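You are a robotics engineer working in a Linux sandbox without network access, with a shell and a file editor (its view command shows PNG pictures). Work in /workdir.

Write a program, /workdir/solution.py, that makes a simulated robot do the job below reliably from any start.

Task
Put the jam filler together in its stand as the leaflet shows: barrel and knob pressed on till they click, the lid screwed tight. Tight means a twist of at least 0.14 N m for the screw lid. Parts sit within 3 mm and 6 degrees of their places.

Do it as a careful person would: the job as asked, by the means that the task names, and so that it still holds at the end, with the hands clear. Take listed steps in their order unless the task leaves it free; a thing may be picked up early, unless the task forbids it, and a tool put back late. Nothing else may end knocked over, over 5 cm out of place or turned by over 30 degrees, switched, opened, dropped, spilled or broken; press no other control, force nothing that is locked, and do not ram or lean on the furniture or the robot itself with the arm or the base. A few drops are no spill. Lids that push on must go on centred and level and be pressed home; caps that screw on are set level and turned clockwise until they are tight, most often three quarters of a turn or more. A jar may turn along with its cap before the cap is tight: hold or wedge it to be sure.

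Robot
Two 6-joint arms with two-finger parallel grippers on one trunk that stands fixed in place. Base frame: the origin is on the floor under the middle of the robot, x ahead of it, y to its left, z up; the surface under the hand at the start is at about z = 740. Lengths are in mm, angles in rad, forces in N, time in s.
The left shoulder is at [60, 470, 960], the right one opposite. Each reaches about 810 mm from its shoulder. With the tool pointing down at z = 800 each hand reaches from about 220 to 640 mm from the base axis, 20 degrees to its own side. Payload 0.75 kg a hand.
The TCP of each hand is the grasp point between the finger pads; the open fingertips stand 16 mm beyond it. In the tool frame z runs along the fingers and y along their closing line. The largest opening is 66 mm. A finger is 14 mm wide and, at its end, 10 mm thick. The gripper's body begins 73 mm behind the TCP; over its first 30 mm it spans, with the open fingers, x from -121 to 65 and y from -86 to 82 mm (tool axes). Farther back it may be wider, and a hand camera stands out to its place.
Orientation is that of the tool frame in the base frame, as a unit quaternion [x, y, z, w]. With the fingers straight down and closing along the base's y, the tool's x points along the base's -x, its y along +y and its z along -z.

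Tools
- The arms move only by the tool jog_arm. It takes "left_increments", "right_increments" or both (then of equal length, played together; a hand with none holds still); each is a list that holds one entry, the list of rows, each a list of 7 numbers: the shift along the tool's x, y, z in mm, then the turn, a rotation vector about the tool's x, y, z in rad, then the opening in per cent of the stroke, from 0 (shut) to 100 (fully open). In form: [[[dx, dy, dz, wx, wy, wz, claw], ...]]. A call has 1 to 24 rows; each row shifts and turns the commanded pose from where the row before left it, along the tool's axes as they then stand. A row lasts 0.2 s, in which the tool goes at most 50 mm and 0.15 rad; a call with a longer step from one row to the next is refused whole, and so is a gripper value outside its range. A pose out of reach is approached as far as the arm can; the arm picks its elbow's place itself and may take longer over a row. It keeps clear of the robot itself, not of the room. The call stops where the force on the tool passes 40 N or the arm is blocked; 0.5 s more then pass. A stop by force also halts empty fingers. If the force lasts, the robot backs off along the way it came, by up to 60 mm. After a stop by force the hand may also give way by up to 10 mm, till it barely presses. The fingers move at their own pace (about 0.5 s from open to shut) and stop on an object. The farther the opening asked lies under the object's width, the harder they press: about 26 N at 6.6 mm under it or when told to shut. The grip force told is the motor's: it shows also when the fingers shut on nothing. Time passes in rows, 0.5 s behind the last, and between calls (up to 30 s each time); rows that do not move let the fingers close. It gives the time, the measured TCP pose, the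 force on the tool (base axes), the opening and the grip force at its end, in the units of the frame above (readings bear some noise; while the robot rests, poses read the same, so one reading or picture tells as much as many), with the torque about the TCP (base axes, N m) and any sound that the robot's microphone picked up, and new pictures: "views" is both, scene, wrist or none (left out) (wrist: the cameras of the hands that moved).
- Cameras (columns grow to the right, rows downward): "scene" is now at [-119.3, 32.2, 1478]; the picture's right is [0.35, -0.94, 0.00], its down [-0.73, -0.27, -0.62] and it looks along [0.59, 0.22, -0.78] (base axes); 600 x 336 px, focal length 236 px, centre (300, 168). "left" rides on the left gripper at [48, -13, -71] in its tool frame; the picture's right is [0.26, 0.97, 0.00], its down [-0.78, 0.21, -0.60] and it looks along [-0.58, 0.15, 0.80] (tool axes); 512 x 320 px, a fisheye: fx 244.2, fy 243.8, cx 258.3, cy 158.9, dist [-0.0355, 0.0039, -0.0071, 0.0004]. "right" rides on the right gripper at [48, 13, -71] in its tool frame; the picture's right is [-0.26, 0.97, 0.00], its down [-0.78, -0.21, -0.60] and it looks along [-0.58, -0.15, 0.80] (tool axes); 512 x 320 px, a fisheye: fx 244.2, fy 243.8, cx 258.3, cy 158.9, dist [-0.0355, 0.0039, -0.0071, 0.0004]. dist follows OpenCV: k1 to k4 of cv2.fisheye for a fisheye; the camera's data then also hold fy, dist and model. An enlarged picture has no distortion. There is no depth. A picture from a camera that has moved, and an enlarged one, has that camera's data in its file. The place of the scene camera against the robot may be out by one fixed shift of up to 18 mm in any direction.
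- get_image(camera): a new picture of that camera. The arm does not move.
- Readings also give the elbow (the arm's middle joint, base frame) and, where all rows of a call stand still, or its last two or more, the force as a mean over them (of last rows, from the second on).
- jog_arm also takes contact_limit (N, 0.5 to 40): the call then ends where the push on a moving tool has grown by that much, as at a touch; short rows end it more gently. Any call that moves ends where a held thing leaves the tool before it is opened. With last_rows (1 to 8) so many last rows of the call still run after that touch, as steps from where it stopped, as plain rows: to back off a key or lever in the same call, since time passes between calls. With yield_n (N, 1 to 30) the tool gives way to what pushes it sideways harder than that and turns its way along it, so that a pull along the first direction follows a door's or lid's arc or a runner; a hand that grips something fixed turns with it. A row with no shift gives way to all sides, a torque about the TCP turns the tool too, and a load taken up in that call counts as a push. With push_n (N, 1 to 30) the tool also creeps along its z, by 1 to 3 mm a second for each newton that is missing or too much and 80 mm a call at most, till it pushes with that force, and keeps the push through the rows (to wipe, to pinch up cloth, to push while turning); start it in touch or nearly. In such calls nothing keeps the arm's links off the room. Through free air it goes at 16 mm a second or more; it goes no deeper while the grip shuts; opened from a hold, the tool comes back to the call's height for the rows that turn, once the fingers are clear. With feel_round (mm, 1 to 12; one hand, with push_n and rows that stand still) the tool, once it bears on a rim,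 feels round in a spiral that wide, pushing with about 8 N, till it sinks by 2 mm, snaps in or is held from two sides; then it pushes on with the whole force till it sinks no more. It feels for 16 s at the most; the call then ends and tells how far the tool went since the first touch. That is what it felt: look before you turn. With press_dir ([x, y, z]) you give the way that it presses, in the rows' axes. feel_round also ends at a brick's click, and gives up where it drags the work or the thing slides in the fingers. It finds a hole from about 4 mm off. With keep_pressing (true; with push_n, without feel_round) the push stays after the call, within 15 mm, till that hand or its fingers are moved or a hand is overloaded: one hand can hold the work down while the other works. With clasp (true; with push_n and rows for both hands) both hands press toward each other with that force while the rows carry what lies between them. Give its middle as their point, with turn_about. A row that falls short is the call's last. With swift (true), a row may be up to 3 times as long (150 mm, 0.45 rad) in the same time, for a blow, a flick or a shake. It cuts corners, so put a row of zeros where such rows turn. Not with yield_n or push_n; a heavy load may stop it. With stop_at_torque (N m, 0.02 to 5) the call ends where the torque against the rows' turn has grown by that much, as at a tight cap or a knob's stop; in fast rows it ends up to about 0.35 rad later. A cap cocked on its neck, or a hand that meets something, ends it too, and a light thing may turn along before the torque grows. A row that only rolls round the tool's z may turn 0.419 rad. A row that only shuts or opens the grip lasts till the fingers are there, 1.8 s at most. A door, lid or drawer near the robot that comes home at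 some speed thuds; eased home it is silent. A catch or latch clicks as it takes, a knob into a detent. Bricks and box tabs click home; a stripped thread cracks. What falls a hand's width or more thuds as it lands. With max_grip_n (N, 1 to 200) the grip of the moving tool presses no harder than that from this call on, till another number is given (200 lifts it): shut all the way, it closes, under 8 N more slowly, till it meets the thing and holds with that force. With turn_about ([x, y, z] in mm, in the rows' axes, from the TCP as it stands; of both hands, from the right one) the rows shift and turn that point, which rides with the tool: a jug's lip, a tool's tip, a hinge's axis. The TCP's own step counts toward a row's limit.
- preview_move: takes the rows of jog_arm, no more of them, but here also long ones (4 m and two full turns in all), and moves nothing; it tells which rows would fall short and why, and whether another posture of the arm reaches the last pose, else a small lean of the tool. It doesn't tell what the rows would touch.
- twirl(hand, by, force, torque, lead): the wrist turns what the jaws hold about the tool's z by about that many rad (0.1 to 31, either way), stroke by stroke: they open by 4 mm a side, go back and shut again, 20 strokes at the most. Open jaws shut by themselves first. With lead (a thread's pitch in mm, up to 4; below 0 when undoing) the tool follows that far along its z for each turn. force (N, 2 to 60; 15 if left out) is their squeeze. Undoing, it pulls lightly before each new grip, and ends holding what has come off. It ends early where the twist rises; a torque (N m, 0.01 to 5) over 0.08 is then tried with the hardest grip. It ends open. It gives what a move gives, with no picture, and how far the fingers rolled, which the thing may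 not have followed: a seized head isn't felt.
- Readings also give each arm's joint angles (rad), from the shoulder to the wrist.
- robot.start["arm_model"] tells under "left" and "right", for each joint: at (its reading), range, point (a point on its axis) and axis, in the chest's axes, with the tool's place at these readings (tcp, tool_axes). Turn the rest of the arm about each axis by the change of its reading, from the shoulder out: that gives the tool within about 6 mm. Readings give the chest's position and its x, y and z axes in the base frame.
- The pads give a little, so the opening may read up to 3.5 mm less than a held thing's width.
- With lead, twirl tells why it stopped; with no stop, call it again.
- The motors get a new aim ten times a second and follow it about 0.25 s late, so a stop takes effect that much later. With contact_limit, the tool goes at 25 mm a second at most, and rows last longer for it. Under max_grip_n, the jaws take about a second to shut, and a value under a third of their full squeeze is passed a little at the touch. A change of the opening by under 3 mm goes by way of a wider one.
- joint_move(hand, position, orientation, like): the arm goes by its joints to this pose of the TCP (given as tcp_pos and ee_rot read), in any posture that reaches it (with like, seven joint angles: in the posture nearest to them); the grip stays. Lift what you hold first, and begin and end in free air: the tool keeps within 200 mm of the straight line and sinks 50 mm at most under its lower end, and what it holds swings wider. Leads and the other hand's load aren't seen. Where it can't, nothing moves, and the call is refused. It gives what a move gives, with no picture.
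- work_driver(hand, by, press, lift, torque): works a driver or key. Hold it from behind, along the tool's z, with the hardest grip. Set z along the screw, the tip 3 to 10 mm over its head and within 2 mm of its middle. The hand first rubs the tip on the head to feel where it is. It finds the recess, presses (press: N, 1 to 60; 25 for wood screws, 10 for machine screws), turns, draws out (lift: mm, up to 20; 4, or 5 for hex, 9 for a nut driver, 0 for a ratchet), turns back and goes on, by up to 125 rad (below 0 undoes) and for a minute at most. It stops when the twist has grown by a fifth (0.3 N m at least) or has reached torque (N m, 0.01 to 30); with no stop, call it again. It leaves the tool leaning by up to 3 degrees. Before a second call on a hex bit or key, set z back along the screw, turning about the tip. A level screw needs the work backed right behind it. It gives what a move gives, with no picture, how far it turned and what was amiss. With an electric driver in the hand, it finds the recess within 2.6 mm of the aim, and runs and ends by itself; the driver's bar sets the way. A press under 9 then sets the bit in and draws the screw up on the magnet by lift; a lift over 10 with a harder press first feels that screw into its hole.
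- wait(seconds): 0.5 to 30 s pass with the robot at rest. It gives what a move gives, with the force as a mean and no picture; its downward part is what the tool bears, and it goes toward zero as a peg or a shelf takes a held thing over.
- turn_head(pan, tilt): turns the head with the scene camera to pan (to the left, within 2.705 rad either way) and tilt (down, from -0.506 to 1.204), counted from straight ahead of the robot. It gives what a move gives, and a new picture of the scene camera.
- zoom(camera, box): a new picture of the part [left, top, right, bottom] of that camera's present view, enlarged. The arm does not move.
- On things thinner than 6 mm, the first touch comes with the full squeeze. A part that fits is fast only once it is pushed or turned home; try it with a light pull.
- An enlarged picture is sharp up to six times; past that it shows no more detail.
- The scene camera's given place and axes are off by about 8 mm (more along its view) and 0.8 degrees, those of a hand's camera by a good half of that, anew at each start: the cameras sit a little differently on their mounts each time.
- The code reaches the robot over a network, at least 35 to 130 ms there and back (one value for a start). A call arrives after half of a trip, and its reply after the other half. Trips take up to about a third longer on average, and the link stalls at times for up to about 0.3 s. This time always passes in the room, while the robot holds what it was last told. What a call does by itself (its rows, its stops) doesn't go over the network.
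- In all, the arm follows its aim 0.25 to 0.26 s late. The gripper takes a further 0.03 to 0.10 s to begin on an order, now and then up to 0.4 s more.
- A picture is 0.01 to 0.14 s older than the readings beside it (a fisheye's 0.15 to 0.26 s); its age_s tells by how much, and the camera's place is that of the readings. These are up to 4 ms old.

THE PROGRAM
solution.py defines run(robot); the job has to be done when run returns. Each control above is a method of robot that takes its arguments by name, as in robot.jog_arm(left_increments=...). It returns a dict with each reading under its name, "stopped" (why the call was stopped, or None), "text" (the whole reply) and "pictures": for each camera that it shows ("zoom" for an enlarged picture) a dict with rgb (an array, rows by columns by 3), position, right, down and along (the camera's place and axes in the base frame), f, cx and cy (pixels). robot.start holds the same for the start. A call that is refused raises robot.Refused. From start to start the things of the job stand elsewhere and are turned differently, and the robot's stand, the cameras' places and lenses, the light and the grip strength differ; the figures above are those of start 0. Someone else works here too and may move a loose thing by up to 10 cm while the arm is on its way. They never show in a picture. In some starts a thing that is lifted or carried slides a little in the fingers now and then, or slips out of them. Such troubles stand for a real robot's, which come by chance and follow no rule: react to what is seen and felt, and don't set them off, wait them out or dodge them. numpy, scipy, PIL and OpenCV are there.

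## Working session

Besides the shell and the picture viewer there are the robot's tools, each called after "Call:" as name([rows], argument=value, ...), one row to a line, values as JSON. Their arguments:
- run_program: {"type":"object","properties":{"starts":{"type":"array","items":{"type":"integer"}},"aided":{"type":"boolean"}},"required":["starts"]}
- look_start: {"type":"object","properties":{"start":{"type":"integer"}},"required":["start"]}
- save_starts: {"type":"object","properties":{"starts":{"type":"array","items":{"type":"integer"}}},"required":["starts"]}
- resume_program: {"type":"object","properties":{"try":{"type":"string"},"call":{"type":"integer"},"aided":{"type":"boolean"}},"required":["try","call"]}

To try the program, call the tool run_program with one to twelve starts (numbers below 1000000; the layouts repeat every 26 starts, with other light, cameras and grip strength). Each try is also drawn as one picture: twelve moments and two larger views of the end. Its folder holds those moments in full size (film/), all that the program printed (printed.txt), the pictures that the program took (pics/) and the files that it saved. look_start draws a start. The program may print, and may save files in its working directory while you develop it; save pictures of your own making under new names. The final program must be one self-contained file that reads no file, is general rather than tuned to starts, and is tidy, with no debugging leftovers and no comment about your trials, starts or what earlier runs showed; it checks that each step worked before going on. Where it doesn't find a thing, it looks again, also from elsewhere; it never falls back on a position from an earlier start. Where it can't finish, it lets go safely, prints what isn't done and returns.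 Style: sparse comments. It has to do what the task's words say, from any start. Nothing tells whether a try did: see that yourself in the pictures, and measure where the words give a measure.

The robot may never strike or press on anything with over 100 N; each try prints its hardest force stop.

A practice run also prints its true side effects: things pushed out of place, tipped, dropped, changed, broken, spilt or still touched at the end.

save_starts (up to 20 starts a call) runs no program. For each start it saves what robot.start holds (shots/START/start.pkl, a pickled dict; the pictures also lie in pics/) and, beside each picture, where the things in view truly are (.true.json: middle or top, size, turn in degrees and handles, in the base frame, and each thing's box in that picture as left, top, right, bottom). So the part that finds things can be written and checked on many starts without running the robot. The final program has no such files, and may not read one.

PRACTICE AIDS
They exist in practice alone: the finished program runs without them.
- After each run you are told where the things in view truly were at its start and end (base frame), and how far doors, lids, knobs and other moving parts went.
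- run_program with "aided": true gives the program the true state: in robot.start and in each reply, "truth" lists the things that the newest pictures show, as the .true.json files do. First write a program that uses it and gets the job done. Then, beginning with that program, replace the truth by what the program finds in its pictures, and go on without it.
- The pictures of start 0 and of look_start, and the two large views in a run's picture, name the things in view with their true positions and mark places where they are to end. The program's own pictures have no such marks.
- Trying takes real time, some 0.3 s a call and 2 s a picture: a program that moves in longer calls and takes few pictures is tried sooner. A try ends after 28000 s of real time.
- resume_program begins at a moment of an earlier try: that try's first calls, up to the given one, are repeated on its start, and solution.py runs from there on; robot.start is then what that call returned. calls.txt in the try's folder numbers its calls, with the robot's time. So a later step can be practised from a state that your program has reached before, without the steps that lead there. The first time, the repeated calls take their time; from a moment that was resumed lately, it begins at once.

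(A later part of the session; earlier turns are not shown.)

```bash
cd /workdir && cat src/50_arm.py src/70_workplace.py
```

```text
# ---------------------------------------------------------------- one arm

WIDEST = 66.0
STIFFNESS = np.array([150e3, 230e3, 230e3, 100e3, 150e3, 50e3])


class Stopped(Trouble):
    """The robot ended a move by itself."""


class Arm:
    """Moves one arm by its readings, allowing for the slack of its joints and for their zero offsets."""

    def __init__(self, robot, side):
        self.robot, self.side = robot, side
        start = robot.start
        self.shoulder = np.add(start["chest position"], start["arm_model"][side]["point"][1])
        self.signs = np.array([-1, 1, 1, -1, 1, -1]) if side == "left" else np.ones(6)
        self.offsets, self.bias, self.way = np.zeros((3, 6))
        self.claw, self.heard = 100.0, ""
        self.read(start)
        self.command = self.q.copy()

    def read(self, reply):
        q = np.array(reply[f"{self.side}_joint angles"])[[0, 1, 3, 4, 5, 6]] * self.signs
        rounding = reply[f"{self.side}_tcp_pos"] - self.tool(q)[:3, 3]
        self.q = q + np.linalg.pinv(jacobian(self.shoulder, q)[:3]) @ rounding
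        self.force = np.array(reply[f"{self.side}_contact_force"])
        self.torque = np.array(reply[f"{self.side}_wrist_torque"])
        self.opening = reply[f"{self.side}_opening"]
        self.heard += str(reply.get("heard", ""))
        self.reply = reply  # DBG
        if reply.get("heard"): log("HEARD", reply["heard"])  # DBG

    def tool(self, q):
        return chain(self.shoulder, q)[-1]

    @property
    def hand(self):
        return self.tool(self.q + self.offsets)

    def joints(self, T):
        return inverse(self.shoulder, T) - self.offsets

    def is_near(self, thing):
        return norm((self.hand - thing.pose)[:2, 3]) < 130

    def lag(self, q, way):
        """Reading minus command, for joints that last turned that way."""
        out = norm((chain(self.shoulder, q)[4][:3, 3] - self.shoulder)[:2])
        rising = np.array([-2.3, 0.045 * out - 15, -2, -2.5, -1, -2])
        falling = np.array([2.7, 0.1 * out - 2, 10, 1, 5, 3])
        return (rising * (1 + way) + falling * (1 - way)) / 2000

    def check(self, reply):
        self.read(reply)
        if reply["stopped"]:
            self.command, (self.bias, self.way) = self.q - self.lag(self.q, 0), np.zeros((2, 6))
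            raise Stopped(f"the {self.side} arm was stopped ({reply['stopped']})")

    def go(self, q):
        """Goes by the joints, which also ties the command to a known pose again."""
        self.way, self.bias = np.sign(q - self.q), np.zeros(6)
        goal = q - self.lag(q, self.way)
        for command in np.linspace(self.command, goal, int(abs(goal - self.command).max() / 1.7) + 2)[1:]:
            T = self.tool(command)
            try:
                reply = self.robot.joint_move(hand=self.side, position=T[:3, 3].tolist(),
                                              orientation=Rotation.from_matrix(T[:3, :3]).as_quat().tolist(),
                                              like=np.insert(command * self.signs, 2, 0).tolist())
            except self.robot.Refused:
                log("NOTE refused", self.command, command)  # DBG
                self.jog([command])
            else:
                self.command = command
                self.check(reply)

    def jog(self, commands):
        """Runs through these joint commands."""
        rows = []
        for command in commands:
            for parts in range(1, 60):
                poses = [self.tool(q) for q in np.linspace(self.command, command, parts + 1)]
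                steps = [np.r_[T[:3, 3], rotvec(T)] for T in (inv(A) @ B for A, B in zip(poses, poses[1:]))]
                if abs(command - self.command).max() < parts and all(norm(s[:3]) < 48 and norm(s[3:]) < 0.148 for s in steps):
                    break
            rows += [[*step.tolist(), self.claw] for step in steps]
            self.command = command
        for i in range(0, len(rows), 24):
            self.check(self.robot.jog_arm(**{f"{self.side}_increments": [rows[i:i + 24]]}))

    def grip(self, opening):
        self.claw = float(min(100, opening / WIDEST * 100))
        self.jog([self.command])

    def follow(self, path):
        """Passes through these joint readings."""
        at, commands = self.q, []
        for q in path:
            self.way = np.where(abs(q - at) > 0.001, np.sign(q - at), 0.6 * self.way)
            commands.append(q - self.lag(q, self.way) - self.bias)
            at = q
        self.before, self.wanted = self.q, at
        self.jog(commands)

    def learn(self):
        """Takes note of how far the joints fell short of a move in free air."""
        moved = abs(self.q - self.before) > 0.001
        self.bias += np.where(moved, 0.7, 0.5) * (abs(self.way) == 1) * (self.q - self.wanted)
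        self.bias = self.bias.clip(-0.03, 0.03)

    def line(self, goal, stride=20):
        start = self.hand
        step = inv(start) @ goal
        count = int(max(norm(step[:3, 3]) / stride, norm(rotvec(step)) / 0.1)) + 1
        path = np.array([self.joints(blend(start, goal, (i + 1) / count)) for i in range(count)])
        if abs(np.diff(np.vstack([self.q, path]), axis=0)).max() > 0.6 or margin(path).min() < -0.12:
            raise Trouble(f"the {self.side} arm cannot follow a straight way")
        self.follow(path)
        self.learn()

    def settle(self, goal, point=(0, 0, 0), closely=0.6):
        """Brings this point of the hand to where the goal has it; the last bit by the wrist, which has least slack."""
        for within in closely * (np.arange(12) / 3).clip(1):
            hand = self.hand
            miss, turn = apply(goal, point) - apply(hand, point), rotvec(goal @ inv(hand))
            log("  settle", miss, np.degrees(turn), level=2)  # DBG
            if abs(miss[2]) > 0.8 + 2 * within or norm(miss[:2]) > 2.5 + within or norm(turn) > deg(0.9 + 0.6 * within):
                path = [self.joints(goal)]
            elif norm(miss[:2]) > within:
                J = jacobian(self.shoulder, self.q + self.offsets)
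                J[:3] += np.cross(J[3:].T, hand[:3, :3] @ point).T
                weights = np.array([1, 1, 0.3, 30, 30, 30])
                A = np.vstack([J * weights[:, None], np.diag([400, 400, 400, 20, 20, 20])])
                move = np.linalg.lstsq(A, np.r_[np.r_[miss, turn] * weights, np.zeros(6)], rcond=None)[0]
                path = [self.q + move]
            else:
                break
            self.follow(path)
            self.learn()
        if norm(apply(goal, point) - apply(self.hand, point)) > 6:
            raise Trouble(f"the {self.side} hand does not get to its place")

    def lower(self, goal, beyond, way=-Z):
        """Goes along the way towards the goal in short steps till it touches. Gives how far short it ends."""
        def short():
            return (goal[:3, 3] - self.hand[:3, 3]) @ way

        aim = short()
        while aim > -beyond:
            before = short()
            aim -= 2 if aim < 12 else 3.5
            self.follow([self.joints(shifted(goal, -way * aim))])
            log(f"  lower {aim:.1f} {short():.1f}", (self.hand - goal)[:2, 3], self.force, self.reply.get("heard", ""), level=2)  # DBG
            if self.force[2] > (4.5 if before - short() < 0.8 else 7.5):
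                break
            self.learn()
        log(f"  lowered to {short():.1f}", (self.hand - goal)[:2, 3], self.force)  # DBG
        return short()

    def press(self, goal, force):
        """Bears down with about that force, the hand staying over the goal."""
        hand = self.hand
        q = self.joints(pose((*goal[:2, 3], hand[2, 3]), goal[:3, :3]))
        give = -jacobian(self.shoulder, q + self.offsets)[2] * force / STIFFNESS
        self.way = np.sign(q + give - self.q)
        self.jog([q + give - self.lag(q, self.way) - self.bias])
        log(f"  press {force} {(self.hand - goal)[2, 3]:.1f}", (self.hand - goal)[:2, 3], self.force, f"{self.q[5]:.2f} {self.torque[2]:.2f}", self.reply.get("heard", ""))  # DBG


class Hand(Arm):
    """An arm with its camera, and the part that it holds."""

    def __init__(self, robot, side):
        super().__init__(robot, side)
        self.fisheye = {k: v for k, v in robot.start["pictures"][side].items() if k != "rgb"}
        self.lens = inv(self.hand) @ camera_pose(self.fisheye)
        self.mount, self.gauged = pose(), 0.0
        self.part, self.held, self.grasp, self.mishaps = None, None, None, 0
        self.sightings = []

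    def pixels(self, points, hand):
        """Where the points show in the fisheye picture with the hand at that pose."""
        x, y, z = np.moveaxis(apply(inv(hand @ self.mount @ self.lens), points), -1, 0)
        c, out = self.fisheye, np.hypot(x, y) + 1e-9
        a = np.arctan2(out, z).clip(0, 1.4)
        a *= np.polyval([*c["dist"][::-1], 1], a * a) / out
        return np.stack([c["cx"] + c["f"] * a * x, c["cy"] + c["fy"] * a * y], -1)

    def look(self, points):
        """An enlarged picture that takes in these points as far as it can."""
        pixels = self.pixels(np.vstack(points), self.hand).clip(0, (512, 320))
        half = int(np.clip(np.ptp(pixels, axis=0).max() / 2 + 4, 50, 160))
        corner = np.clip((pixels.min(0) + pixels.max(0)) / 2 - half, 0, np.array([512, 320]) - 2 * half).astype(int)
        self.read(self.robot.wait(seconds=0.5))
        picture = self.robot.zoom(camera=self.side, box=[*corner.tolist(), *(corner + 2 * half).tolist()])["pictures"]["zoom"]
        return View(picture, self.hand @ self.mount @ inv(self.tool(self.q)) @ camera_pose(picture))

    def screens(self, hand=None, with_part=True):
        """What the hand brings into its own pictures."""
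        hand = self.hand if hand is None else hand
        carried = [(self.part.shape, hand @ self.held)] if self.part and with_part else []
        return [(fingers(self.opening), hand)] + carried

    def gauge(self):
        """Finds the fingertips in the picture, and so how the camera sits on the hand."""
        self.grip(30)
        shape = fingertips(self.opening)
        view = self.look([cloud(apply(self.hand, (3, 0, 3)), 30)])
        view = View(dict(view.picture, rgb=np.maximum(view.rgb, 0.55 * np.percentile(view.rgb, 75))), view.camera)
        T, quality = view.find(shape, self.hand, 9, slack=(8, 0.002))
        log("gauge", self.side, f"{quality:.2f}", (inv(self.mount) @ inv(self.hand) @ T)[:3, 3]); shot(view, [(shape, T)], f"gauge {quality:.2f}")  # DBG
        if quality > max(self.gauged, 0.5):
            self.mount, self.gauged = inv(T) @ self.hand @ self.mount, quality
        self.grip(WIDEST)

    @property
    def width(self):
        return self.part.grips[self.grasp[0]][1]

    @property
    def has_lost(self):
        return self.part is not None and not -6 < self.opening - self.width < 4

    def feel_load(self):
        if self.has_lost:
            raise Trouble(f"the {self.part.name} is not properly between the fingers")

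    def balls(self, hands, opening):
        """Gripper and forearm as balls, for one or many poses of the hand."""
        local = hand_balls(opening)
        points = np.einsum("...ij,bj->...bi", hands[..., :3, :3], local[:, :3]) + hands[..., None, :3, 3]
        yaw, lean, bend = np.moveaxis(inverse(self.shoulder, hands)[..., :3], -1, 0)
        slope = lean + bend
        forearm = np.stack([np.cos(yaw) * np.sin(slope), np.sin(yaw) * np.sin(slope), np.cos(slope)], -1)
        points = np.concatenate([points, points[..., -1:, :] - forearm[..., None, :] * np.arange(50, 301, 50)[:, None]], -2)
        radii = np.broadcast_to(np.r_[local[:, 3], [42] * 6][:, None], points.shape[:-1] + (1,))
        return np.concatenate([points, radii], -1)


# ---------------------------------------------------------------- moving about and looking

class Workplace:
    """Both arms, the head camera and what they know of the counter."""

    def __init__(self, robot):
        self.robot = robot
        self.arms = [Hand(robot, "right"), Hand(robot, "left")]
        self.counter = Counter()
        self.planner = Planner(self.counter, self.arms)
        self.head = pose()
        self.scene, self.in_work, self.first_pictures = None, None, {}

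    def berth(self, arm):
        """Where the hand waits, out of the head's view of the counter; with a load, over the counter."""
        side = np.sign(arm.shoulder[1])
        if arm.part:
            return pose((450, 170 * side, 1045), tool_axes(-0.65 * side, 0.4))
        return pose((290, 540 * side, 1080), tool_axes(0.3 * side, 0))

    def move(self, arm, goal):
        for q in self.planner.route(arm, goal):
            arm.go(q)
            arm.feel_load()

    def travel(self, arm, goal):
        for other in self.arms:
            if other is not arm:
                self.park(other)
        self.move(arm, goal)

    def is_parked(self, arm):
        return norm((arm.hand - self.berth(arm))[:3, 3]) < 60

    def park(self, arm):
        if self.is_parked(arm):
            return
        if self.counter.stand.pose is None:
            arm.go(arm.joints(self.berth(arm)))
        else:
            self.move(arm, self.berth(arm))

    def turn_head(self, pan):
        self.scene = View(self.robot.turn_head(pan=pan, tilt=0.88)["pictures"]["scene"])

    def head_view(self, points, columns=1, rows=1):
        """The head's picture of these points, pieced together from enlarged tiles."""
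        pixels = self.scene.project(apply(inv(self.head), points))
        grid, tile = np.array([columns, rows]), np.array([25, 14])
        tile *= int(np.clip(np.ceil((np.ptp(pixels, axis=0) / (grid * tile)).max()), 4, 24 // columns))
        corner = np.clip((pixels.min(0) + pixels.max(0) - grid * tile) / 2, 0, self.scene.size - grid * tile).astype(int)
        tiles = [[self.robot.zoom(camera="scene", box=np.r_[corner + tile * (i, j), corner + tile * (i + 1, j + 1)].tolist())
                  ["pictures"]["zoom"] for i in range(columns)] for j in range(rows)]
        rgb = np.vstack([np.hstack([t["rgb"] for t in row]) for row in tiles])
        return View(dict(tiles[0][0], rgb=rgb), self.head @ camera_pose(tiles[0][0]))

    def map_counter(self):
        """Finds the counter's edge, the leaflet, the board and the stand. Gives the picture in which it did."""
        counter = self.counter
        known = [part.pose for part in counter.parts]
        for pan in (0.05, 0.3, -0.2):
            self.turn_head(pan)
            view = self.head_view([(x, y, z) for x, z in ((230, TABLE), (720, 850)) for y in (-380, 570)], 3, 2)
            first = self.first_pictures.setdefault(pan, view.picture)
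            overview = Overview(view, counter, before=View(first, self.head @ camera_pose(first)))
            if counter.edge is None:
                counter.edge = overview.front_edge()
                counter.leaflet.pose = overview.find_leaflet()[0]
            for part in counter.parts:
                part.pose = None
            found = []
            for thing in (counter.board, counter.stand):
                T, quality = overview.find(thing)
                log("survey", thing.name, f"{quality:.2f}", None if T is None else T[:3, 3])  # DBG
                if quality > 0.33:
                    found.append(thing)
                    thing.pose = counter.grounded(thing, T, view.eye)
                    thing.glimpse = apply(inv(self.head), [view.eye, apply(T, thing.shape.centre)])
            if len(found) == 2:
                counter.set_stand(counter.stand.pose)
                return overview
        for part, T in zip(counter.parts, known):
            part.pose = T
        raise Trouble("the stand or the board is not to be seen")

    def locate(self, part, overview):
        """Looks for the part in that picture: on the counter and, if it is being fitted, on the assembly."""
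        T, quality = overview.find(part)
        if quality > 0.5:
            part.pose = self.counter.grounded(part, part.righted(overview.view, T), overview.view.eye)
        if part is self.in_work:
            T, match = overview.find_perched(part)
            log("  on the stand?", f"{match:.2f}")  # DBG
            if match > max(quality - 0.15, 0.54):
                part.pose = T
        log("survey", part.name, f"{quality:.2f}", None if part.pose is None else (apply(part.pose, part.shape.centre), round(np.degrees(part.tilt))))  # DBG

    def survey(self):
        """Finds all loose things anew with the head camera."""
        counter = self.counter
        for arm in sorted(self.arms, key=lambda arm: arm.part is not None):
            self.park(arm)
        overview = self.map_counter()
        for part in (counter.knob, counter.collar, counter.piston, counter.lid, counter.nozzle, counter.barrel):
            if part not in counter.built and all(arm.part is not part for arm in self.arms):
                self.locate(part, overview)
        shot(overview.view, counter.bodies(), "survey")  # DBG

    def seek(self, part):
        """Looks over the counter with the hands' cameras, beginning behind the stand."""
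        part.doubted, behind = [], self.counter.stand.pose[:3, 3] + (70, -40, 0)
        spots = [np.array([x, y, TABLE]) for x in (350, 560) for y in (-330, -90, 150, 390)]
        for spot in [behind] + sorted(spots, key=lambda spot: norm(spot - behind)):
            for arm in sorted(self.arms, key=lambda arm: norm(arm.shoulder - spot)):
                if (T := next(self.vantages(arm, spot, 380), None)) is not None:
                    arm.grip(WIDEST)
                    self.travel(arm, T)
                    view = arm.look([cloud(spot, 260)])
                    log("SEEK", part.name, arm.side, spot)  # DBG
                    self.locate(part, Overview(view, self.counter, arm.screens()))
                    shot(view, self.counter.bodies(), "seek", arm.screens())  # DBG
                    if part.pose is not None:
                        return
                    break
        raise Trouble(f"the {part.name} is not to be seen")

    def vantages(self, arm, centre, distance):
        """Hand poses, turned in different ways, whose camera sees this point from that distance."""
        heading = np.arctan2(*(centre - arm.shoulder)[1::-1])
        camera = arm.lens[:3, 3] + distance * np.array([-0.34, 0, 0.94])
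        for turn, pitch, roll in deg([(0, 12, 0), (30, 28, -45), (-30, 28, 45), (0, 38, 0), (0, 20, 70), (0, 20, -70), (0, 25, 0)]):
            R = tool_axes(heading + turn, pitch) @ rot(Z * roll)
            T = pose(centre - R @ camera, R)
            if margin(arm.joints(T)) > 0.05 and self.planner.room(arm, T, WIDEST) > 45:
                yield T

    def calibrate(self, arm, thing, distance):
        """Finds the arm's joint offsets by looking at a thing that lies level."""
        for _ in range(3):
            arm.sightings = []
            for T in list(self.vantages(arm, apply(thing.pose, thing.shape.centre), distance))[:5]:
                self.travel(arm, T)
                if arm.gauged < 0.88:
                    arm.gauge()
                known = len(arm.sightings) > 0
                view = arm.look([cloud(apply(thing.pose, thing.shape.centre), 0.8 * thing.shape.reach + (10 if known else 35))])
                seen, quality = view.search(thing.shape, thing.pose, 30 if known else 60, deg(3 if known else 6),
                                            arm.screens() + self.counter.bodies([thing, self.counter.board, self.counter.leaflet]) * known)
                log("calibrate", arm.side, f"{quality:.2f}", (seen - thing.pose)[:3, 3], np.degrees(rotvec(seen @ inv(thing.pose))))  # DBG
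                shot(view, [(thing.shape, seen)], f"calibrate {quality:.2f}", arm.screens(), (thing.pose, arm.q, arm.offsets, arm.mount))  # DBG
                if quality > 0.5:
                    arm.sightings.append((thing, arm.q, inv(arm.hand @ arm.mount) @ seen))
                    self.adjust()
                    if len(arm.sightings) == 3:
                        return
                elif not known:
                    break
            self.survey()
        raise Trouble(f"the {arm.side} hand's camera cannot make out the {thing.name}")

    def adjust(self):
        """Fits the joint offsets and the head camera's pose to all sightings of stand and board."""
        counter = self.counter
        marks = [counter.stand, counter.board]
        eye = counter.stand.glimpse[0]

        def unpack(x):
            poses = {t: pose((*p[:2], TABLE), rot(Z * p[2])) for t, p in zip(marks, x[18:].reshape(2, 3))}
            return x[:12].reshape(2, 6), shifted(turned(pose(), rot(x[15:18]), eye), x[12:15]), poses

        def misfit(x):
            offsets, head, poses = unpack(x)
            out = [(offsets / deg([1, 1, 1, 3, 3, 3])).ravel(), x[12:15] / 12, x[15:18] / deg(0.6), (x - start)[20::3] / deg(1.5)]
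            for thing in marks:
                origin, point = apply(head, thing.glimpse)
                out.append(np.cross(apply(poses[thing], thing.shape.centre) - point, unit(point - origin)) / 3)
            for arm, offset in zip(self.arms, offsets):
                for thing, q, within in arm.sightings:
                    error = inv(poses[thing]) @ arm.tool(q + offset) @ arm.mount @ within
                    out += [(apply(error, thing.shape.centre) - thing.shape.centre) / 2, rotvec(error) / deg(0.4)]
            return np.concatenate(out)

        start = np.r_[np.zeros(18), np.ravel([(*t.pose[:2, 3], np.arctan2(t.pose[1, 0], t.pose[0, 0])) for t in marks])]
        result = least_squares(misfit, start, x_scale="jac", loss="soft_l1", f_scale=2)
        offsets, head, poses = unpack(result.x)
        for arm, offset in zip(self.arms, offsets):
            arm.offsets = offset
        change, self.head = head @ inv(self.head), head
        for thing in counter.placed():
            thing.pose = poses[thing] if thing in marks else counter.grounded(thing, change @ thing.pose, apply(head, eye))
        log("adjust", np.degrees(offsets).ravel(), result.x[12:15], np.degrees(result.x[15:18]), f"cost {result.cost:.1f}")  # DBG
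```

```bash
cd /workdir && cat src/10_geometry.py src/20_shapes.py src/25_models.py src/40_kinematics.py
```

```text
"""Assembles the jam filler: nozzle, barrel, piston, lid, collar and knob, in the leaflet's order.

The head camera maps the counter. Each grasp and each fit is then steered by the hand's own
camera, which matches the known shapes against the edges in enlarged pictures.
Lengths are in mm, angles in rad; a pose is a 4x4 matrix.
"""
import itertools
from contextlib import suppress

import cv2
import numpy as np
from scipy.optimize import least_squares
from scipy.spatial.transform import Rotation

TABLE = 740.0
X, Y, Z = np.eye(3)
deg = np.radians


class Trouble(Exception):
    """A step did not work."""


# ---------------------------------------------------------------- geometry

def unit(v):
    return v / (np.linalg.norm(v, axis=-1, keepdims=True) + 1e-12)


def norm(v):
    return float(np.linalg.norm(v))


def angle(a, b):
    return float(np.arccos(np.clip(unit(a) @ unit(b), -1, 1)))


def bearing(a):
    return np.array([np.cos(a), np.sin(a), 0.0])


def rot(v):
    return cv2.Rodrigues(np.asarray(v, float))[0]


def rotvec(R):
    return Rotation.from_matrix(R[:3, :3]).as_rotvec()


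def swing(a, b):
    """The shortest turn that takes direction a to direction b."""
    axis = np.cross(a, b)
    if norm(axis) < 1e-9:
        axis = np.cross(a, X if abs(a[0]) < 0.9 else Y)
    return rot(unit(axis) * angle(a, b))


def pose(p=(0, 0, 0), R=np.eye(3)):
    T = np.eye(4)
    T[:3, :3], T[:3, 3] = R, p
    return T


def inv(T):
    return pose(-T[:3, :3].T @ T[:3, 3], T[:3, :3].T)


def apply(T, points):
    return np.asarray(points, float) @ T[:3, :3].T + T[:3, 3]


def shifted(T, d):
    return pose(T[:3, 3] + d, T[:3, :3])


def turned(T, R, about):
    return pose(about + R @ (T[:3, 3] - about), R @ T[:3, :3])


def backed(T, d):
    return shifted(T, -d * T[:3, 2])


def levelled(T):
    """The same place and z axis, with the y axis level."""
    return pose(T[:3, 3], rot(Z * np.arctan2(T[1, 2], T[0, 2])) @ rot(Y * angle(T[:3, 2], Z)))


def aimed(hand, within, T):
    """The hand pose nearest to this one that brings a round thing, posed so within it, to T."""
    R = swing(hand[:3, :3] @ within[:3, 2], T[:3, 2]) @ hand[:3, :3]
    return pose(T[:3, 3] - R @ within[:3, 3], R)


def blend(A, B, s):
    return pose(A[:3, 3] + s * (B[:3, 3] - A[:3, 3]), A[:3, :3] @ rot(s * rotvec(inv(A) @ B)))


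# ---------------------------------------------------------------- shapes

class Shape:
    def hides(self, points, eye):
        """Which of the points this shape hides from the eye (both in its own frame)."""
        rays = unit(eye - points)
        middle = ((self.centre - points) * rays).sum(1)
        miss = np.linalg.norm(points + middle[:, None] * rays - self.centre, axis=1)
        near = np.flatnonzero((miss < self.reach) & (middle > -self.reach))
        steps = middle[near, None] + np.arange(-self.reach, self.reach, max(0.8, self.reach / 40))
        probes = np.float32(points[near, None]) + np.float32(steps[..., None]) * np.float32(rays[near, None])
        hidden = np.zeros(len(points), bool)
        hidden[near] = (self.holds(probes) & (steps > 0.8)).any(1)
        return hidden


class Lathe(Shape):
    """A body of revolution about z. Profile rows: radius, height, whether the corner shows."""

    def __init__(self, profile, bands=(), lines=()):
        self.profile = np.array(profile, float)
        self.bands, self.lines = bands, lines
        r, z = self.profile[:, 0], self.profile[:, 1]
        self.radius, self.height = r.max(), z.max()
        self.centre = Z * (z.min() + z.max()) / 2
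        self.reach = np.hypot(r, z - self.centre[2]).max()
        side = np.roll(self.profile[:, :2], -1, 0) - self.profile[:, :2]
        self.normals = unit(side[:, ::-1] * [1, -1])
        section = np.zeros((int(self.height * 8) + 4, int(self.radius * 8) + 4), np.uint8)
        cv2.fillPoly(section, [np.round(self.profile[:, :2] * 8 + [0, 1]).astype(np.int32)], 1)
        self.section = cv2.erode(section, np.ones((5, 5), np.uint8)) > 0
        solid = np.maximum.accumulate(section[1:-2:4, ::-1], 1)[:, ::-1][:, ::4]
        outside = np.pad(1 - solid, ((200, 200), (0, 200)), constant_values=1)
        self.distances = cv2.distanceTransform(outside, cv2.DIST_L2, cv2.DIST_MASK_PRECISE) / 2

    def gap(self, p):
        rows = np.clip(p[..., 2] * 2 + 200.5, 0, self.distances.shape[0] - 1).astype(int)
        columns = np.minimum(np.sqrt(p[..., 0] ** 2 + p[..., 1] ** 2) * 2 + 0.5, self.distances.shape[1] - 1).astype(int)
        return self.distances[rows, columns]

    def rims(self):
        """Points round every corner of the profile."""
        return np.array([r * bearing(a) + Z * z for r, z, _ in self.profile for a in deg(np.arange(0, 360, 15))])

    def holds(self, p):
        rows = np.clip(p[..., 2] * 8 + 1.5, 0, self.section.shape[0] - 1).astype(int)
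        columns = np.minimum(np.sqrt(p[..., 0] ** 2 + p[..., 1] ** 2) * 8 + 0.5, self.section.shape[1] - 1).astype(int)
        return self.section[rows, columns]

    def edges(self, eye, step):
        """Points, tangents and 'is a painted line' of what shows as an edge from the eye."""
        out = []
        far, towards = np.hypot(eye[0], eye[1]) + 1e-9, np.arctan2(eye[1], eye[0])

        def circle(r, z):
            count = max(8, int(2 * np.pi * r / step))
            a = towards + np.arange(count) * (2 * np.pi / count)
            radial = np.array([np.cos(a), np.sin(a), 0 * a]).T
            return radial * r + Z * z, radial[:, [1, 0, 2]] * [-1, 1, 0], radial

        for i, (r, z, shows) in enumerate(self.profile):
            if r > 0:
                p, t, radial = circle(r, z)
                before, after = ((unit(eye - p) * (radial * n[0] + Z * n[1])).sum(1)
                                 for n in self.normals[[i - 1, i]])
                keep = (before * after < 0) | ((shows > 0) & (before > 0) & (after > 0))
                out.append((p[keep], t[keep], 0))
            r1, z1 = self.profile[(i + 1) % len(self.profile), :2]
            nr, nz = self.normals[i]
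            if nr > 0.1 and abs(c := (r * nr + (z - eye[2]) * nz) / (nr * far)) < 1:
                count = max(1, round(np.hypot(r1 - r, z1 - z) / step))
                s = (np.arange(count)[:, None] + 0.5) / count
                for radial in (bearing(towards + np.arccos(c)), bearing(towards - np.arccos(c))):
                    a, b = radial * r + Z * z, radial * r1 + Z * z1
                    out.append((a + s * (b - a), np.tile(unit(b - a), (count, 1)), 0))
        for kind, circles in enumerate((self.bands, self.lines)):
            for r, z in circles:
                p, t, radial = circle(r, z)
                keep = (unit(eye - p) * radial).sum(1) > 0.1
                out.append((p[keep], t[keep], kind))
        return (np.vstack([o[0] for o in out]), np.vstack([o[1] for o in out]),
                np.concatenate([np.full(len(o[0]), bool(o[2])) for o in out]))


class Slab(Shape):
    """A box with rounded edges; it shows by its contour."""

    def __init__(self, size, fillet, corner=0.0):
        self.half, self.fillet, self.corner = np.array(size) / 2, fillet, corner
        self.centre, self.reach = np.zeros(3), norm(self.half)

    def gap(self, p):
        beyond = abs(p) - self.half + self.fillet
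        return np.linalg.norm(np.maximum(beyond, 0), axis=-1) + np.minimum(beyond.max(-1), 0) - self.fillet

    def holds(self, p):
        return self.gap(p) < -0.3

    def edges(self, eye, step):
        points, tangents = [], []
        core = self.half - self.fillet
        for i in range(3):
            span = core[i] - self.corner
            s = np.arange(-span + step / 2, span, step)[:, None]
            for signs in ((1, 1), (1, -1), (-1, 1), (-1, -1)):
                outward = np.insert(signs, i, 0)
                along = np.eye(3)[i]
                n = unit(np.cross(along, eye - core * outward))
                n *= np.sign(n @ outward)
                if (n * outward).min() >= 0:
                    points.append(core * outward + n * self.fillet + s * along)
                    tangents.append(np.tile(along, (len(s), 1)))
        points = np.vstack(points + [np.zeros((0, 3))])
        return points, np.vstack(tangents + [points[:0]]), np.zeros(len(points), bool)


class Taper(Shape):
    """A convex body between two rectangles (x0, x1, y0, y1, z); its contour shows, but not at the second."""

    def __init__(self, *ends):
        corners = np.array([[(x0, y0, z), (x1, y0, z), (x1, y1, z), (x0, y1, z)] for x0, x1, y0, y1, z in ends], float)
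        self.centre = corners.mean((0, 1))
        self.reach = np.linalg.norm(corners - self.centre, axis=2).max()
        tip, root = corners
        normals = unit(np.vstack([np.cross(np.roll(tip, -1, 0) - tip, root - tip), Z, Z]))
        self.anchors = np.vstack([tip, tip[0], root[0]])
        self.normals = normals * np.sign(((self.anchors - self.centre) * normals).sum(1))[:, None]
        self.creases = ([(tip[i], root[i], i - 1 + 4 * (i == 0), i) for i in range(4)]
                        + [(tip[i], tip[(i + 1) % 4], i, 4) for i in range(4)])

    def hides(self, points, eye):
        depth = (self.anchors * self.normals).sum(1) - points @ self.normals.T - 0.05
        rate = (eye - points) @ self.normals.T
        crossing = depth / np.where(rate == 0, 1e-9, rate)
        return np.where(rate < 0, crossing, 0).max(1).clip(0) < np.where(rate >= 0, crossing, 1).min(1)

    def edges(self, eye, step):
        facing = ((eye - self.anchors) * self.normals).sum(1) > 0
        points, tangents = [], []
        for a, b, i, j in self.creases:
            if facing[i] != facing[j]:
                count = round(norm(b - a) / step)
                points += [a + (b - a) * (k + 0.5) / count for k in range(count)]
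                tangents += [unit(b - a)] * count
        return np.reshape(points, (-1, 3)), np.reshape(tangents, (-1, 3)), np.zeros(len(points), bool)


class Group(Shape):
    """Shapes fixed to each other, as (shape, pose) pairs."""

    def __init__(self, members, centre):
        self.members, self.centre = members, np.array(centre, float)
        self.reach = max(norm(apply(T, s.centre) - self.centre) + s.reach for s, T in members)

    def gap(self, p):
        return np.min([s.gap(apply(inv(T), p)) for s, T in self.members], 0)

    def hides(self, points, eye):
        return np.any([s.hides(apply(inv(T), points), apply(inv(T), eye)) for s, T in self.members], 0)

    def edges(self, eye, step):
        found = [(s.edges(apply(inv(T), eye), step), T) for s, T in self.members]
        return (np.vstack([apply(T, e[0]) for e, T in found]),
                np.vstack([e[1] @ T[:3, :3].T for e, T in found]),
                np.concatenate([e[2] for e, _ in found]))


NOZZLE = Lathe([(0, 0, 0), (2.5, 0, 0), (3.5, 1, 0), (3.5, 29.6, 0), (21, 49.8, 1), (21, 62, 0), (26, 62, 1),
                (26, 72, 1), (19.7, 72, 0), (19.7, 80, 1), (17.6, 82, 0), (17.1, 82, 1), (17.1, 56, 0), (0, 56, 0)])
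BARREL = Lathe([(20, 1.5, 0), (21.5, 0, 0), (23, 0, 1), (23, 80, 1), (21, 80, 0), (20, 79, 1)],
               bands=[(23, 67.9)], lines=[(23.1, 22.3 + 12 * i) for i in range(4)])
PISTON = Lathe([(0, 0, 0), (17.5, 0, 1), (19.4, 2, 0), (19.4, 13.7, 1), (4.9, 13.7, 0), (4.9, 101.5, 0),
                (4, 102.4, 0), (3.4, 102.4, 0), (3.4, 111, 0), (2.3, 113, 0), (0, 113, 0)])
LID = Lathe([(23.5, 0, 1), (27, 0, 1), (27, 17, 1), (11, 17, 0), (11, 22, 1), (5.6, 22, 1), (5.6, 14, 1),
             (23.5, 14, 0)])
COLLAR = Lathe([(5.6, 1.2, 1), (6.9, 0, 1), (14, 0, 1), (14, 12, 1), (6.9, 12, 1), (5.6, 10.8, 1)])
KNOB = Lathe([(3.7, 0, 1), (12, 0, 1), (12, 14.2, 0), (18.5, 14.2, 0), (19, 14.7, 0), (19, 20.1, 0), (18.1, 22.2, 0),
              (15.9, 23, 0), (0, 23, 0), (0, 12, 0), (3.7, 12, 0)])
RING = Lathe([(22, 0, 1), (29, 0, 1), (29, 14, 1), (22.8, 14, 1), (22, 13, 0)])
POST = Lathe([(0, 0, 0), (7, 0, 0), (7, 72, 0), (6, 73, 1), (0, 73, 0)])
STAND = Group([(RING, pose((0, 0, 71))), (POST, pose((0, 60.2, 12))),
               (Slab((120, 135, 10.4), 3), pose((0, 12.3, 7.2))), (Slab((11.8, 30, 10.6), 1.5), pose((0, 42, 77.7)))],
              (0, 10, 42))

CUP = Lathe([(0, 0, 0), (25, 0, 1), (25, 66, 1), (22, 66, 1), (22, 3, 0), (0, 3, 0)])
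CUP_PLACE = pose((45, 85, 9))
BOARD = Group([(Slab((190, 260, 9), 1, 8), pose((0, 0, 4.5))), (Slab((189.4, 259.4, 0.2), 0.1, 9), pose(8.7 * Z)),
               (CUP, CUP_PLACE)], (0, 0, 9))
LEAFLET = Group([(Slab((3, 420, 297), 1), pose(R=rot(Y * deg(28.5))) @ pose((1.5, 0, 150)))], (0, 0, 0))
PLATFORM = Group([(Slab((400, 1400, 400), 26), pose((-4, 0, 656)))]
                 + [(Slab((270, 270, 500), 134), pose((60, y, 830))) for y in (-470, 470)], (0, 0, 830))


def fingertips(opening):
    return Group([(Taper((-1.85, 8.45, s * opening / 2, s * (opening / 2 + 1.35), 16),
                         (-10.7, 14, s * (opening / 2 + 2.25), s * (opening / 2 + 13.4), -12)), pose())
                  for s in (1, -1)], (0, 0, 5))


def fingers(opening):
    """Both fingers down to their roots, a little oversize: what they may hide from the hand's camera."""
    ends = [((-2.7, 9.5, -0.5, 2, 16.5), (-24, 24, 3, 32, -52)), ((-22, 33, 1, 32, -46), (-22, 35, 1, 32, -68))]
    return Group([(Taper(*[(x0, x1, s * (opening / 2 + y0), s * (opening / 2 + y1), z) for x0, x1, y0, y1, z in e]),
                   pose()) for e in ends for s in (1, -1)], (0, 0, -25))


def hand_balls(opening):
    """The gripper as balls (x, y, z, radius) in the tool's frame; the fingers come first."""
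    finger = [(3, 4, 10, 6), (2, 6, 0, 8), (1, 8, -12, 11), (0, 12, -28, 16), (0, 17, -48, 22)]
    return np.array([(x, s * (opening / 2 + y), z, r) for x, y, z, r in finger for s in (1, -1)]
                    + [(0, y, -90, 28) for y in (-66, -33, 0, 33, 66)] + [(46, y, -88, 28) for y in (-14, 14)]
                    + [(x, 0, -104, 34) for x in (-38, -68, -98)] + [(0, 0, z, 42) for z in (-130, -165, -200)])
# ---------------------------------------------------------------- kinematics

JOINT_AXES = (Z, Y, Y, Z, Y, Z)
LINKS = [pose(p) for p in ((0, 0, 0), (60, 0, 300), (0, 0, 300), (0, 0, 0), (0, 0, 0), (0, 0, 199.7))]
LOWEST = np.array([-2.9, -1.7, 0.42, -2.95, 0.25, -2.95])
HIGHEST = np.array([2.9, 1.15, 2.8, 2.95, 1.85, 2.95])


def chain(shoulder, q):
    """The frames of the six joints, then the tool's."""
    T, frames = pose(shoulder), []
    for axis, link, value in zip(JOINT_AXES, LINKS, q):
        frames.append(T @ pose(R=rot(axis * value)))
        T = frames[-1] @ link
    return frames + [T]


def jacobian(shoulder, q):
    """Shift and turn of the tool for each joint's turn."""
    *frames, tool = chain(shoulder, q)
    axes = np.array([T[:3, :3] @ a for T, a in zip(frames, JOINT_AXES)])
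    return np.c_[np.cross(axes, tool[:3, 3] - [T[:3, 3] for T in frames]), axes].T


def inverse(shoulder, T):
    """Joint angles for one or many tool poses, with the wrist bent down; out of reach the arm is straight."""
    upper, kink, fore = np.hypot(60, 300), np.arctan2(60, 300), 300
    x, y, z = np.moveaxis(T[..., :3, 3] - 199.7 * T[..., :3, 2] - shoulder, -1, 0)
    yaw, out = np.arctan2(y, x), np.hypot(x, y)
    bend = np.arccos(np.clip((out ** 2 + z ** 2 - upper ** 2 - fore ** 2) / (2 * upper * fore), -1, 1))
    lean = np.arctan2(out, z) - np.arctan2(fore * np.sin(bend), upper + fore * np.cos(bend))
    forearm = Rotation.from_euler("ZY", np.stack([yaw, lean + bend], -1).reshape(-1, 2)).inv().as_matrix()
    M = forearm.reshape(yaw.shape + (3, 3)) @ T[..., :3, :3]
    return np.stack([yaw, lean - kink, bend + kink, np.arctan2(M[..., 1, 2], M[..., 0, 2]),
                     np.arccos(np.clip(M[..., 2, 2], -1, 1)), np.arctan2(M[..., 2, 1], -M[..., 2, 0])], -1)


def margin(q):
    """How far the joints keep within their ranges."""
    return np.minimum(q - LOWEST, HIGHEST - q).min(-1)


def tool_axes(heading, pitch):
    """Fingers down, leaning by pitch towards the heading, closing across it."""
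    return rot(Z * heading) @ rot(Y * (np.pi - pitch))
```

```bash
cd /workdir && cat src/30_view.py; cat dev/dbg.py dev/drop.py dev/cp.py dev/ed.py
```

```text
# ---------------------------------------------------------------- pictures

class View:
    """An undistorted picture with the pose of its camera."""

    def __init__(self, picture, camera=None):
        self.picture, self.rgb = picture, picture["rgb"].astype(np.float32)
        self.f, self.middle = picture["f"], np.array([picture["cx"], picture["cy"]]) - 0.5
        self.camera = camera_pose(picture) if camera is None else camera
        self.eye = self.camera[:3, 3]
        self.size = np.array(self.rgb.shape[1::-1])
        self.log = np.log(self.rgb + 25)
        self.cache = {}

    def project(self, points):
        local = (points - self.eye) @ self.camera[:3, :3]
        return self.middle + self.f * local[..., :2] / np.maximum(local[..., 2:], 1)

    def ray(self, pixel):
        return unit(self.camera[:3, :3] @ np.append((pixel - self.middle) / self.f, 1))

    def scale(self, point):
        return self.f / max((point - self.eye) @ self.camera[:3, 2], 20)

    def sample(self, image, pixels):
        pixels = pixels.astype(np.float32)
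        return cv2.remap(image, pixels[..., 0], pixels[..., 1], cv2.INTER_LINEAR)

    def slopes(self, blur):
        """Colour gradient as a tensor (xx, xy, yy), and the curvature of the green channel likewise."""
        if blur not in self.cache:
            smooth = cv2.GaussianBlur(self.log, (0, 0), blur)
            gx, gy = (cv2.Sobel(smooth, cv2.CV_32F, i, 1 - i, scale=blur / 8) for i in (1, 0))
            green = smooth[..., 1]
            self.cache[blur] = (
                cv2.merge([(gx * gx).mean(2), (gx * gy).mean(2), (gy * gy).mean(2)]),
                cv2.merge([cv2.Sobel(green, cv2.CV_32F, 2 - i, i, scale=blur ** 2 / 4) for i in range(3)]))
        return self.cache[blur]

    def field(self, shrink):
        """Edge directions as doubled angles on a picture shrunk by that factor."""
        if ("field", shrink) not in self.cache:
            xx, xy, yy = cv2.split(self.slopes(1.0 if shrink < 4 else 1.5)[0])
            field = cv2.merge([xx - yy, 2 * xy]) / (xx + yy + FAINT ** 2)[..., None]
            field = cv2.GaussianBlur(field, (0, 0), 0.55 * shrink)
            field = cv2.resize(field, None, fx=1 / shrink, fy=1 / shrink, interpolation=cv2.INTER_LINEAR)
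            self.cache["field", shrink] = cv2.split(field)
        return self.cache["field", shrink]

    def outline(self, shape, T, step, others=(), margin=0):
        """The shape's visible edge points, with their pixels and normals in the picture."""
        eye = apply(inv(T), self.eye)
        points, tangents, lines = shape.edges(eye, step)
        keep = ~shape.hides(points, eye)
        points, tangents, lines = apply(T, points[keep]), tangents[keep] @ T[:3, :3].T, lines[keep]
        pixels = self.project(points)
        keep = ((pixels > 2 - margin) & (pixels < self.size - 3 + margin)).all(1)
        for other, at in others:
            keep &= ~other.hides(apply(inv(at), points), apply(inv(at), self.eye))
        normals = unit(self.project(points + 0.2 * tangents) - pixels)[:, ::-1] * [1, -1]
        return points[keep], pixels[keep], normals[keep], lines[keep]

    def sweep(self, shape, T, radius, shrink, others=()):
        """How well the outline matches at each shift of up to radius pixels; and the shifts."""
        step = max(2.0 * shrink / self.scale(apply(T, shape.centre)), shape.reach / 14)
        _, pixels, normals, _ = self.outline(shape, T, step, others, radius)
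        r = int(radius / shrink)
        score = np.zeros((2 * r + 1, 2 * r + 1), np.float32)
        if len(pixels) > 8:
            cells = np.round((pixels + 0.5) / shrink - 0.5).astype(int)
            low, size = cells.min(0) - r, np.ptp(cells, axis=0) + 2 * r + 1
            shift = np.float32([[1, 0, -low[0]], [0, 1, -low[1]]])
            nx, ny = normals.T
            for image, weights in zip(self.field(shrink), (nx * nx - ny * ny, 2 * nx * ny)):
                patch = cv2.warpAffine(image, shift, tuple(map(int, size)), flags=cv2.INTER_NEAREST)
                kernel = np.zeros(size[::-1] - 2 * r, np.float32)
                np.add.at(kernel, tuple((cells - low - r).T[::-1]), weights / len(cells))
                score += cv2.matchTemplate(patch, kernel, cv2.TM_CCORR)
        return score, np.arange(-r, r + 1) * shrink

    def nearest_edges(self, pixels, normals, lines, spread, blur):
        """For each outline point: the offset of the likeliest edge along its normal, and a weight."""
        span = int(2.5 * spread) + 2
        offsets = np.arange(-span, span + 1.0)
        probes = pixels[:, None] + offsets[None, :, None] * normals[:, None]
        nx, ny = normals.T
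        across = np.c_[nx * nx, 2 * nx * ny, ny * ny][:, None]
        tensor, curvature = (self.sample(image, probes) for image in self.slopes(blur))
        power = (tensor * across).sum(2)
        strength = np.sqrt(np.maximum(power - 4 * (tensor[..., 0] + tensor[..., 2] - power), 0))
        strength[lines] = np.maximum((curvature * across).sum(2)[lines], 0)
        left, here, right = strength[:, :-2], strength[:, 1:-1], strength[:, 2:]
        peak = (here > left) & (here >= right)
        where = offsets[1:-1] + np.where(peak, 0.5 * (right - left) / (2 * here - left - right + 1e-9 + ~peak), 0)
        weight = peak * here ** 2 / (here ** 2 + FAINT ** 2) * np.exp(-0.5 * (where / spread) ** 2)
        best = (weight * here ** 0.3).argmax(1)
        rows = np.arange(len(best))
        return where[rows, best], weight[rows, best]

    def fit(self, shape, T, others=(), spread=1.5, slack=(20.0, 0.1), prior=None):
        """Draws the outline onto the edges. Gives the pose and the share of the outline that was met.

        spread is the first search width (mm); slack is how far place and turn may be off the prior.
        """
        prior = T if prior is None else prior
        scale = self.scale(apply(T, shape.centre))
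        blur = 1.0 if scale < 4.5 else 1.5
        final = 0.9 * blur
        stiffness = 1 / np.concatenate([np.broadcast_to(s, 3) for s in slack]) ** 2
        quality = 0.0
        for width in np.r_[np.geomspace(max(spread * scale, final), final, 8), final, final]:
            points, pixels, normals, lines = self.outline(shape, T, max(1.3, shape.reach / 35), others)
            if len(points) < 12:
                return T, 0.0
            offset, weight = self.nearest_edges(pixels, normals, lines, width, blur)
            quality = weight.mean()
            centre = apply(T, shape.centre)
            pull = np.stack([((self.project(points + 0.1 * e) - pixels) * normals).sum(1) / 0.1 for e in np.eye(3)], 1)
            J = np.c_[pull, np.cross(points - centre, pull)]
            W = weight / (1.5 * width) ** 2
            off = np.r_[apply(prior, shape.centre) - centre, rotvec(prior @ inv(T))]
            move = np.linalg.solve(J.T @ (J * W[:, None]) + np.diag(stiffness), J.T @ (W * offset) + stiffness * off)
            T = shifted(turned(T, rot(move[3:]), centre), move[:3])
        return T, quality

    def find(self, shape, T, radius, others=(), slack=(20.0, 0.1), tries=4):
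        """Searches round a guessed pose, by up to radius mm across the view and less along it, then fits."""
        guess, best = T, (T, 0.0)
        for _ in range(3):
            centre = apply(T, shape.centre)
            scale, sight = self.scale(centre), centre - self.eye
            peaks = []
            for depth in (0, -radius / 2.5, radius / 2.5):
                at = shifted(T, unit(sight) * depth)
                score, shifts = self.sweep(shape, at, radius * scale, max(2, round(0.7 * scale)), others)
                for value, shift in summits(score, shifts, tries):
                    ray, forward = self.ray(self.project(centre) + shift), self.camera[:3, 2]
                    length = (norm(sight) + depth) * (unit(sight) @ forward) / (ray @ forward)
                    peaks.append((value - 0.03 * (depth != 0), shifted(T, self.eye + ray * length - centre)))
            peaks.sort(key=lambda peak: -peak[0])
            best = max([best] + [self.fit(shape, at, others, slack=slack, prior=guess) for _, at in peaks[:tries]],
                       key=lambda found: found[1])
            shift = apply(best[0], shape.centre) - centre
            if norm(shift) < 3:
                break
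            T, radius = shifted(T, shift), min(radius, 12)
        return best

    def search(self, shape, T, radius, turn, others=()):
        """Like find, for a large thing whose turn in the picture is uncertain as well."""
        centre = apply(T, shape.centre)
        scale, sight = self.scale(centre), centre - self.eye
        peaks = []
        for roll in np.arange(-turn, turn + 0.01, deg(3)):
            for stretch in (0.95, 1.0, 1.05):
                at = shifted(turned(T, rot(Z * roll), centre), (stretch - 1) * sight)
                score, shifts = self.sweep(shape, at, radius * scale, max(2, round(3 * scale)), others)
                for value, shift in summits(score, shifts, 2):
                    ray = self.ray(self.project(centre) + shift)
                    peaks.append((value, turned(at, swing(sight, ray), self.eye)))
        fits = []
        for _, at in sorted(peaks, key=lambda peak: -peak[0])[:5]:
            for spread in (6, 2):
                at, quality = self.fit(shape, at, others, spread, (20, 0.08))
            fits.append((at, quality))
        return max(fits, key=lambda f: f[1])


def camera_pose(picture):
    R = np.array([picture["right"], picture["down"], picture["along"]]).T
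    return pose(picture["position"], Rotation.from_matrix(R).as_matrix())


def cloud(centre, radius):
    """Points on a ball."""
    return centre + radius * unit(np.indices((3, 3, 3)).reshape(3, -1).T - 1.0)


def summits(score, shifts, count):
    rows, columns = np.nonzero(score >= cv2.dilate(score, np.ones((5, 5), np.uint8)))
    order = np.argsort(-score[rows, columns])[:count]
    return [(score[rows[i], columns[i]], shifts[[columns[i], rows[i]]]) for i in order]


FAINT = 0.012


import pickle, os, time, sys, traceback, glob
from PIL import Image
np.set_printoptions(precision=1, suppress=True, linewidth=200)
LOG=open('log.txt','a'); SHOTS=[0]; CALLS=[0]; KEEP=True
def log(*a,level=1):
    print('#'*(level-1),*a,file=LOG,flush=True)
def shot(v,items,text,others=(),extra=None):
    SHOTS[0]+=1; n=SHOTS[0]
    im=v.rgb.astype(np.uint8).copy()
    for s,T in items:
        P,px,nn,l=v.outline(s,T,max(1.3,s.reach/35),others)
        if len(P)==0: continue
        o,w=v.nearest_edges(px,nn,l,1.4,1.0)
        for p,ww in zip(px,w): cv2.circle(im,tuple(np.round(p*16).astype(int)),16,(0,255,0) if ww>0.3 else (255,0,255),-1,cv2.LINE_AA,4)
    if im.shape[1]==512: im=np.ascontiguousarray(im)
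    cv2.putText(im,f'{n} {text}',(3,22),0,0.8,(255,255,0),2,cv2.LINE_AA)
    Image.fromarray(im).save(f's{n:03d}.jpg',quality=88)
    if KEEP: pickle.dump((v.picture,v.camera,extra,text),open(f's{n:03d}.pkl','wb'))
    log(f'   [s{n}]',level=2)
class Counting:
    def __init__(s,robot): s._r=robot
    def __getattr__(s,k):
        f=getattr(s._r,k)
        if k in('start','Refused'): return f
        def g(**a):
            CALLS[0]+=1
            return f(**a)
        return g
def dump(o):
    d={}
    for k,v in vars(o).items():
        if k in('robot','reply','shape','rims','planner','arms','counter','scene','parts','sightings','first_pictures') or isinstance(v,Thing): continue
        d[k]=[t.name for t in v] if k=='built' else v
    if isinstance(o,Hand): d['part']=o.part.name if o.part else None
    return d
def checkpoint(job,name,**extra):
    c=job.counter
    state=dict(job=dump(job),arms=[dump(a) for a in job.arms],counter=dump(c),things={t.name:(t.pose,t.glimpse,getattr(t,'clicked',None)) for t in [c.leaflet,c.board,c.stand]+c.parts},extra=extra,calls=CALLS[0],start={k:v for k,v in job.robot.start.items()} if 'arm_model' in job.robot.start else START[0])
    pickle.dump(state,open(f'cp{CALLS[0]:03d}_{name}.pkl','wb')); log('checkpoint',name,CALLS[0])
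START=[None]
def restore(robot,f):
    from types import SimpleNamespace
    st=pickle.load(open(glob.glob('/workdir/runs/'+f)[0],'rb')); START[0]=st['start']; CALLS[0]=st['calls']
    job=Job(SimpleNamespace(start=st['start'])); c=job.counter; job.robot=robot
    vars(job).update(st['job']); vars(c).update(st['counter']); c.built=[getattr(c,n) for n in c.built]
    for n,(T,g,k) in st['things'].items(): t=getattr(c,n); t.pose,t.glimpse,t.clicked=T,g,k
    for a,d in zip(job.arms,st['arms']):
        vars(a).update(d); a.robot=robot; a.part=getattr(c,a.part) if a.part else None; a.read(robot.start)
    return job,st['extra']
_go=Hand.go; _rng=np.random.default_rng(int(time.time()*1000)%100000+os.getpid()); _dropped=set()
def go(self,q):
    p=self.part
    if p and p.name not in _dropped and abs(q-self.q).max()>0.15 and _rng.random()<0.55:
        _dropped.add(p.name); s=_rng.uniform(0.1,0.8); a=self.command+s*(q-self.command); b=self.command+min(1,s+0.25)*(q-self.command)
        self.jog([a]); log('NOTE drop',p.name,apply(self.hand@self.held,p.shape.centre))
        self.claw=100.0
        try: self.jog([b])
        finally: self.claw=0.0
        self.jog([b])
    _go(self,q)
Hand.go=go
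exec(open('/workdir/dev/lib.py').read())
from types import SimpleNamespace as NS
_d=open('/workdir/dev/dbg.py').read().replace("open('log.txt','a')","sys.stdout"); exec(_d)
def shot(*a,**k): pass
def checkpoint(*a,**k): pass
def load(f):
    st=pickle.load(open(glob.glob('/workdir/runs/'+f)[0],'rb'))
    job=Job(NS(start=st['start'])); c=job.counter
    vars(job).update(st['job']); vars(c).update(st['counter']); c.built=[getattr(c,n) for n in c.built]
    for n,(T,g,k) in st['things'].items(): t=getattr(c,n); t.pose,t.glimpse,t.clicked=T,g,k
    for a,d in zip(job.arms,st['arms']): vars(a).update(d); a.part=getattr(c,a.part) if a.part else None
    return job,st['extra']
def sub(f,old,new,cnt=1):
    f='/workdir/src/'+f; s=open(f).read(); assert s.count(old)>=1,(f,old[:70]); open(f,'w').write(s.replace(old,new,cnt))
def between(f,a,b,new):
    f='/workdir/src/'+f; s=open(f).read(); i=s.index(a); j=s.index(b,i) if b else len(s); open(f,'w').write(s[:i]+new+s[j:])
```

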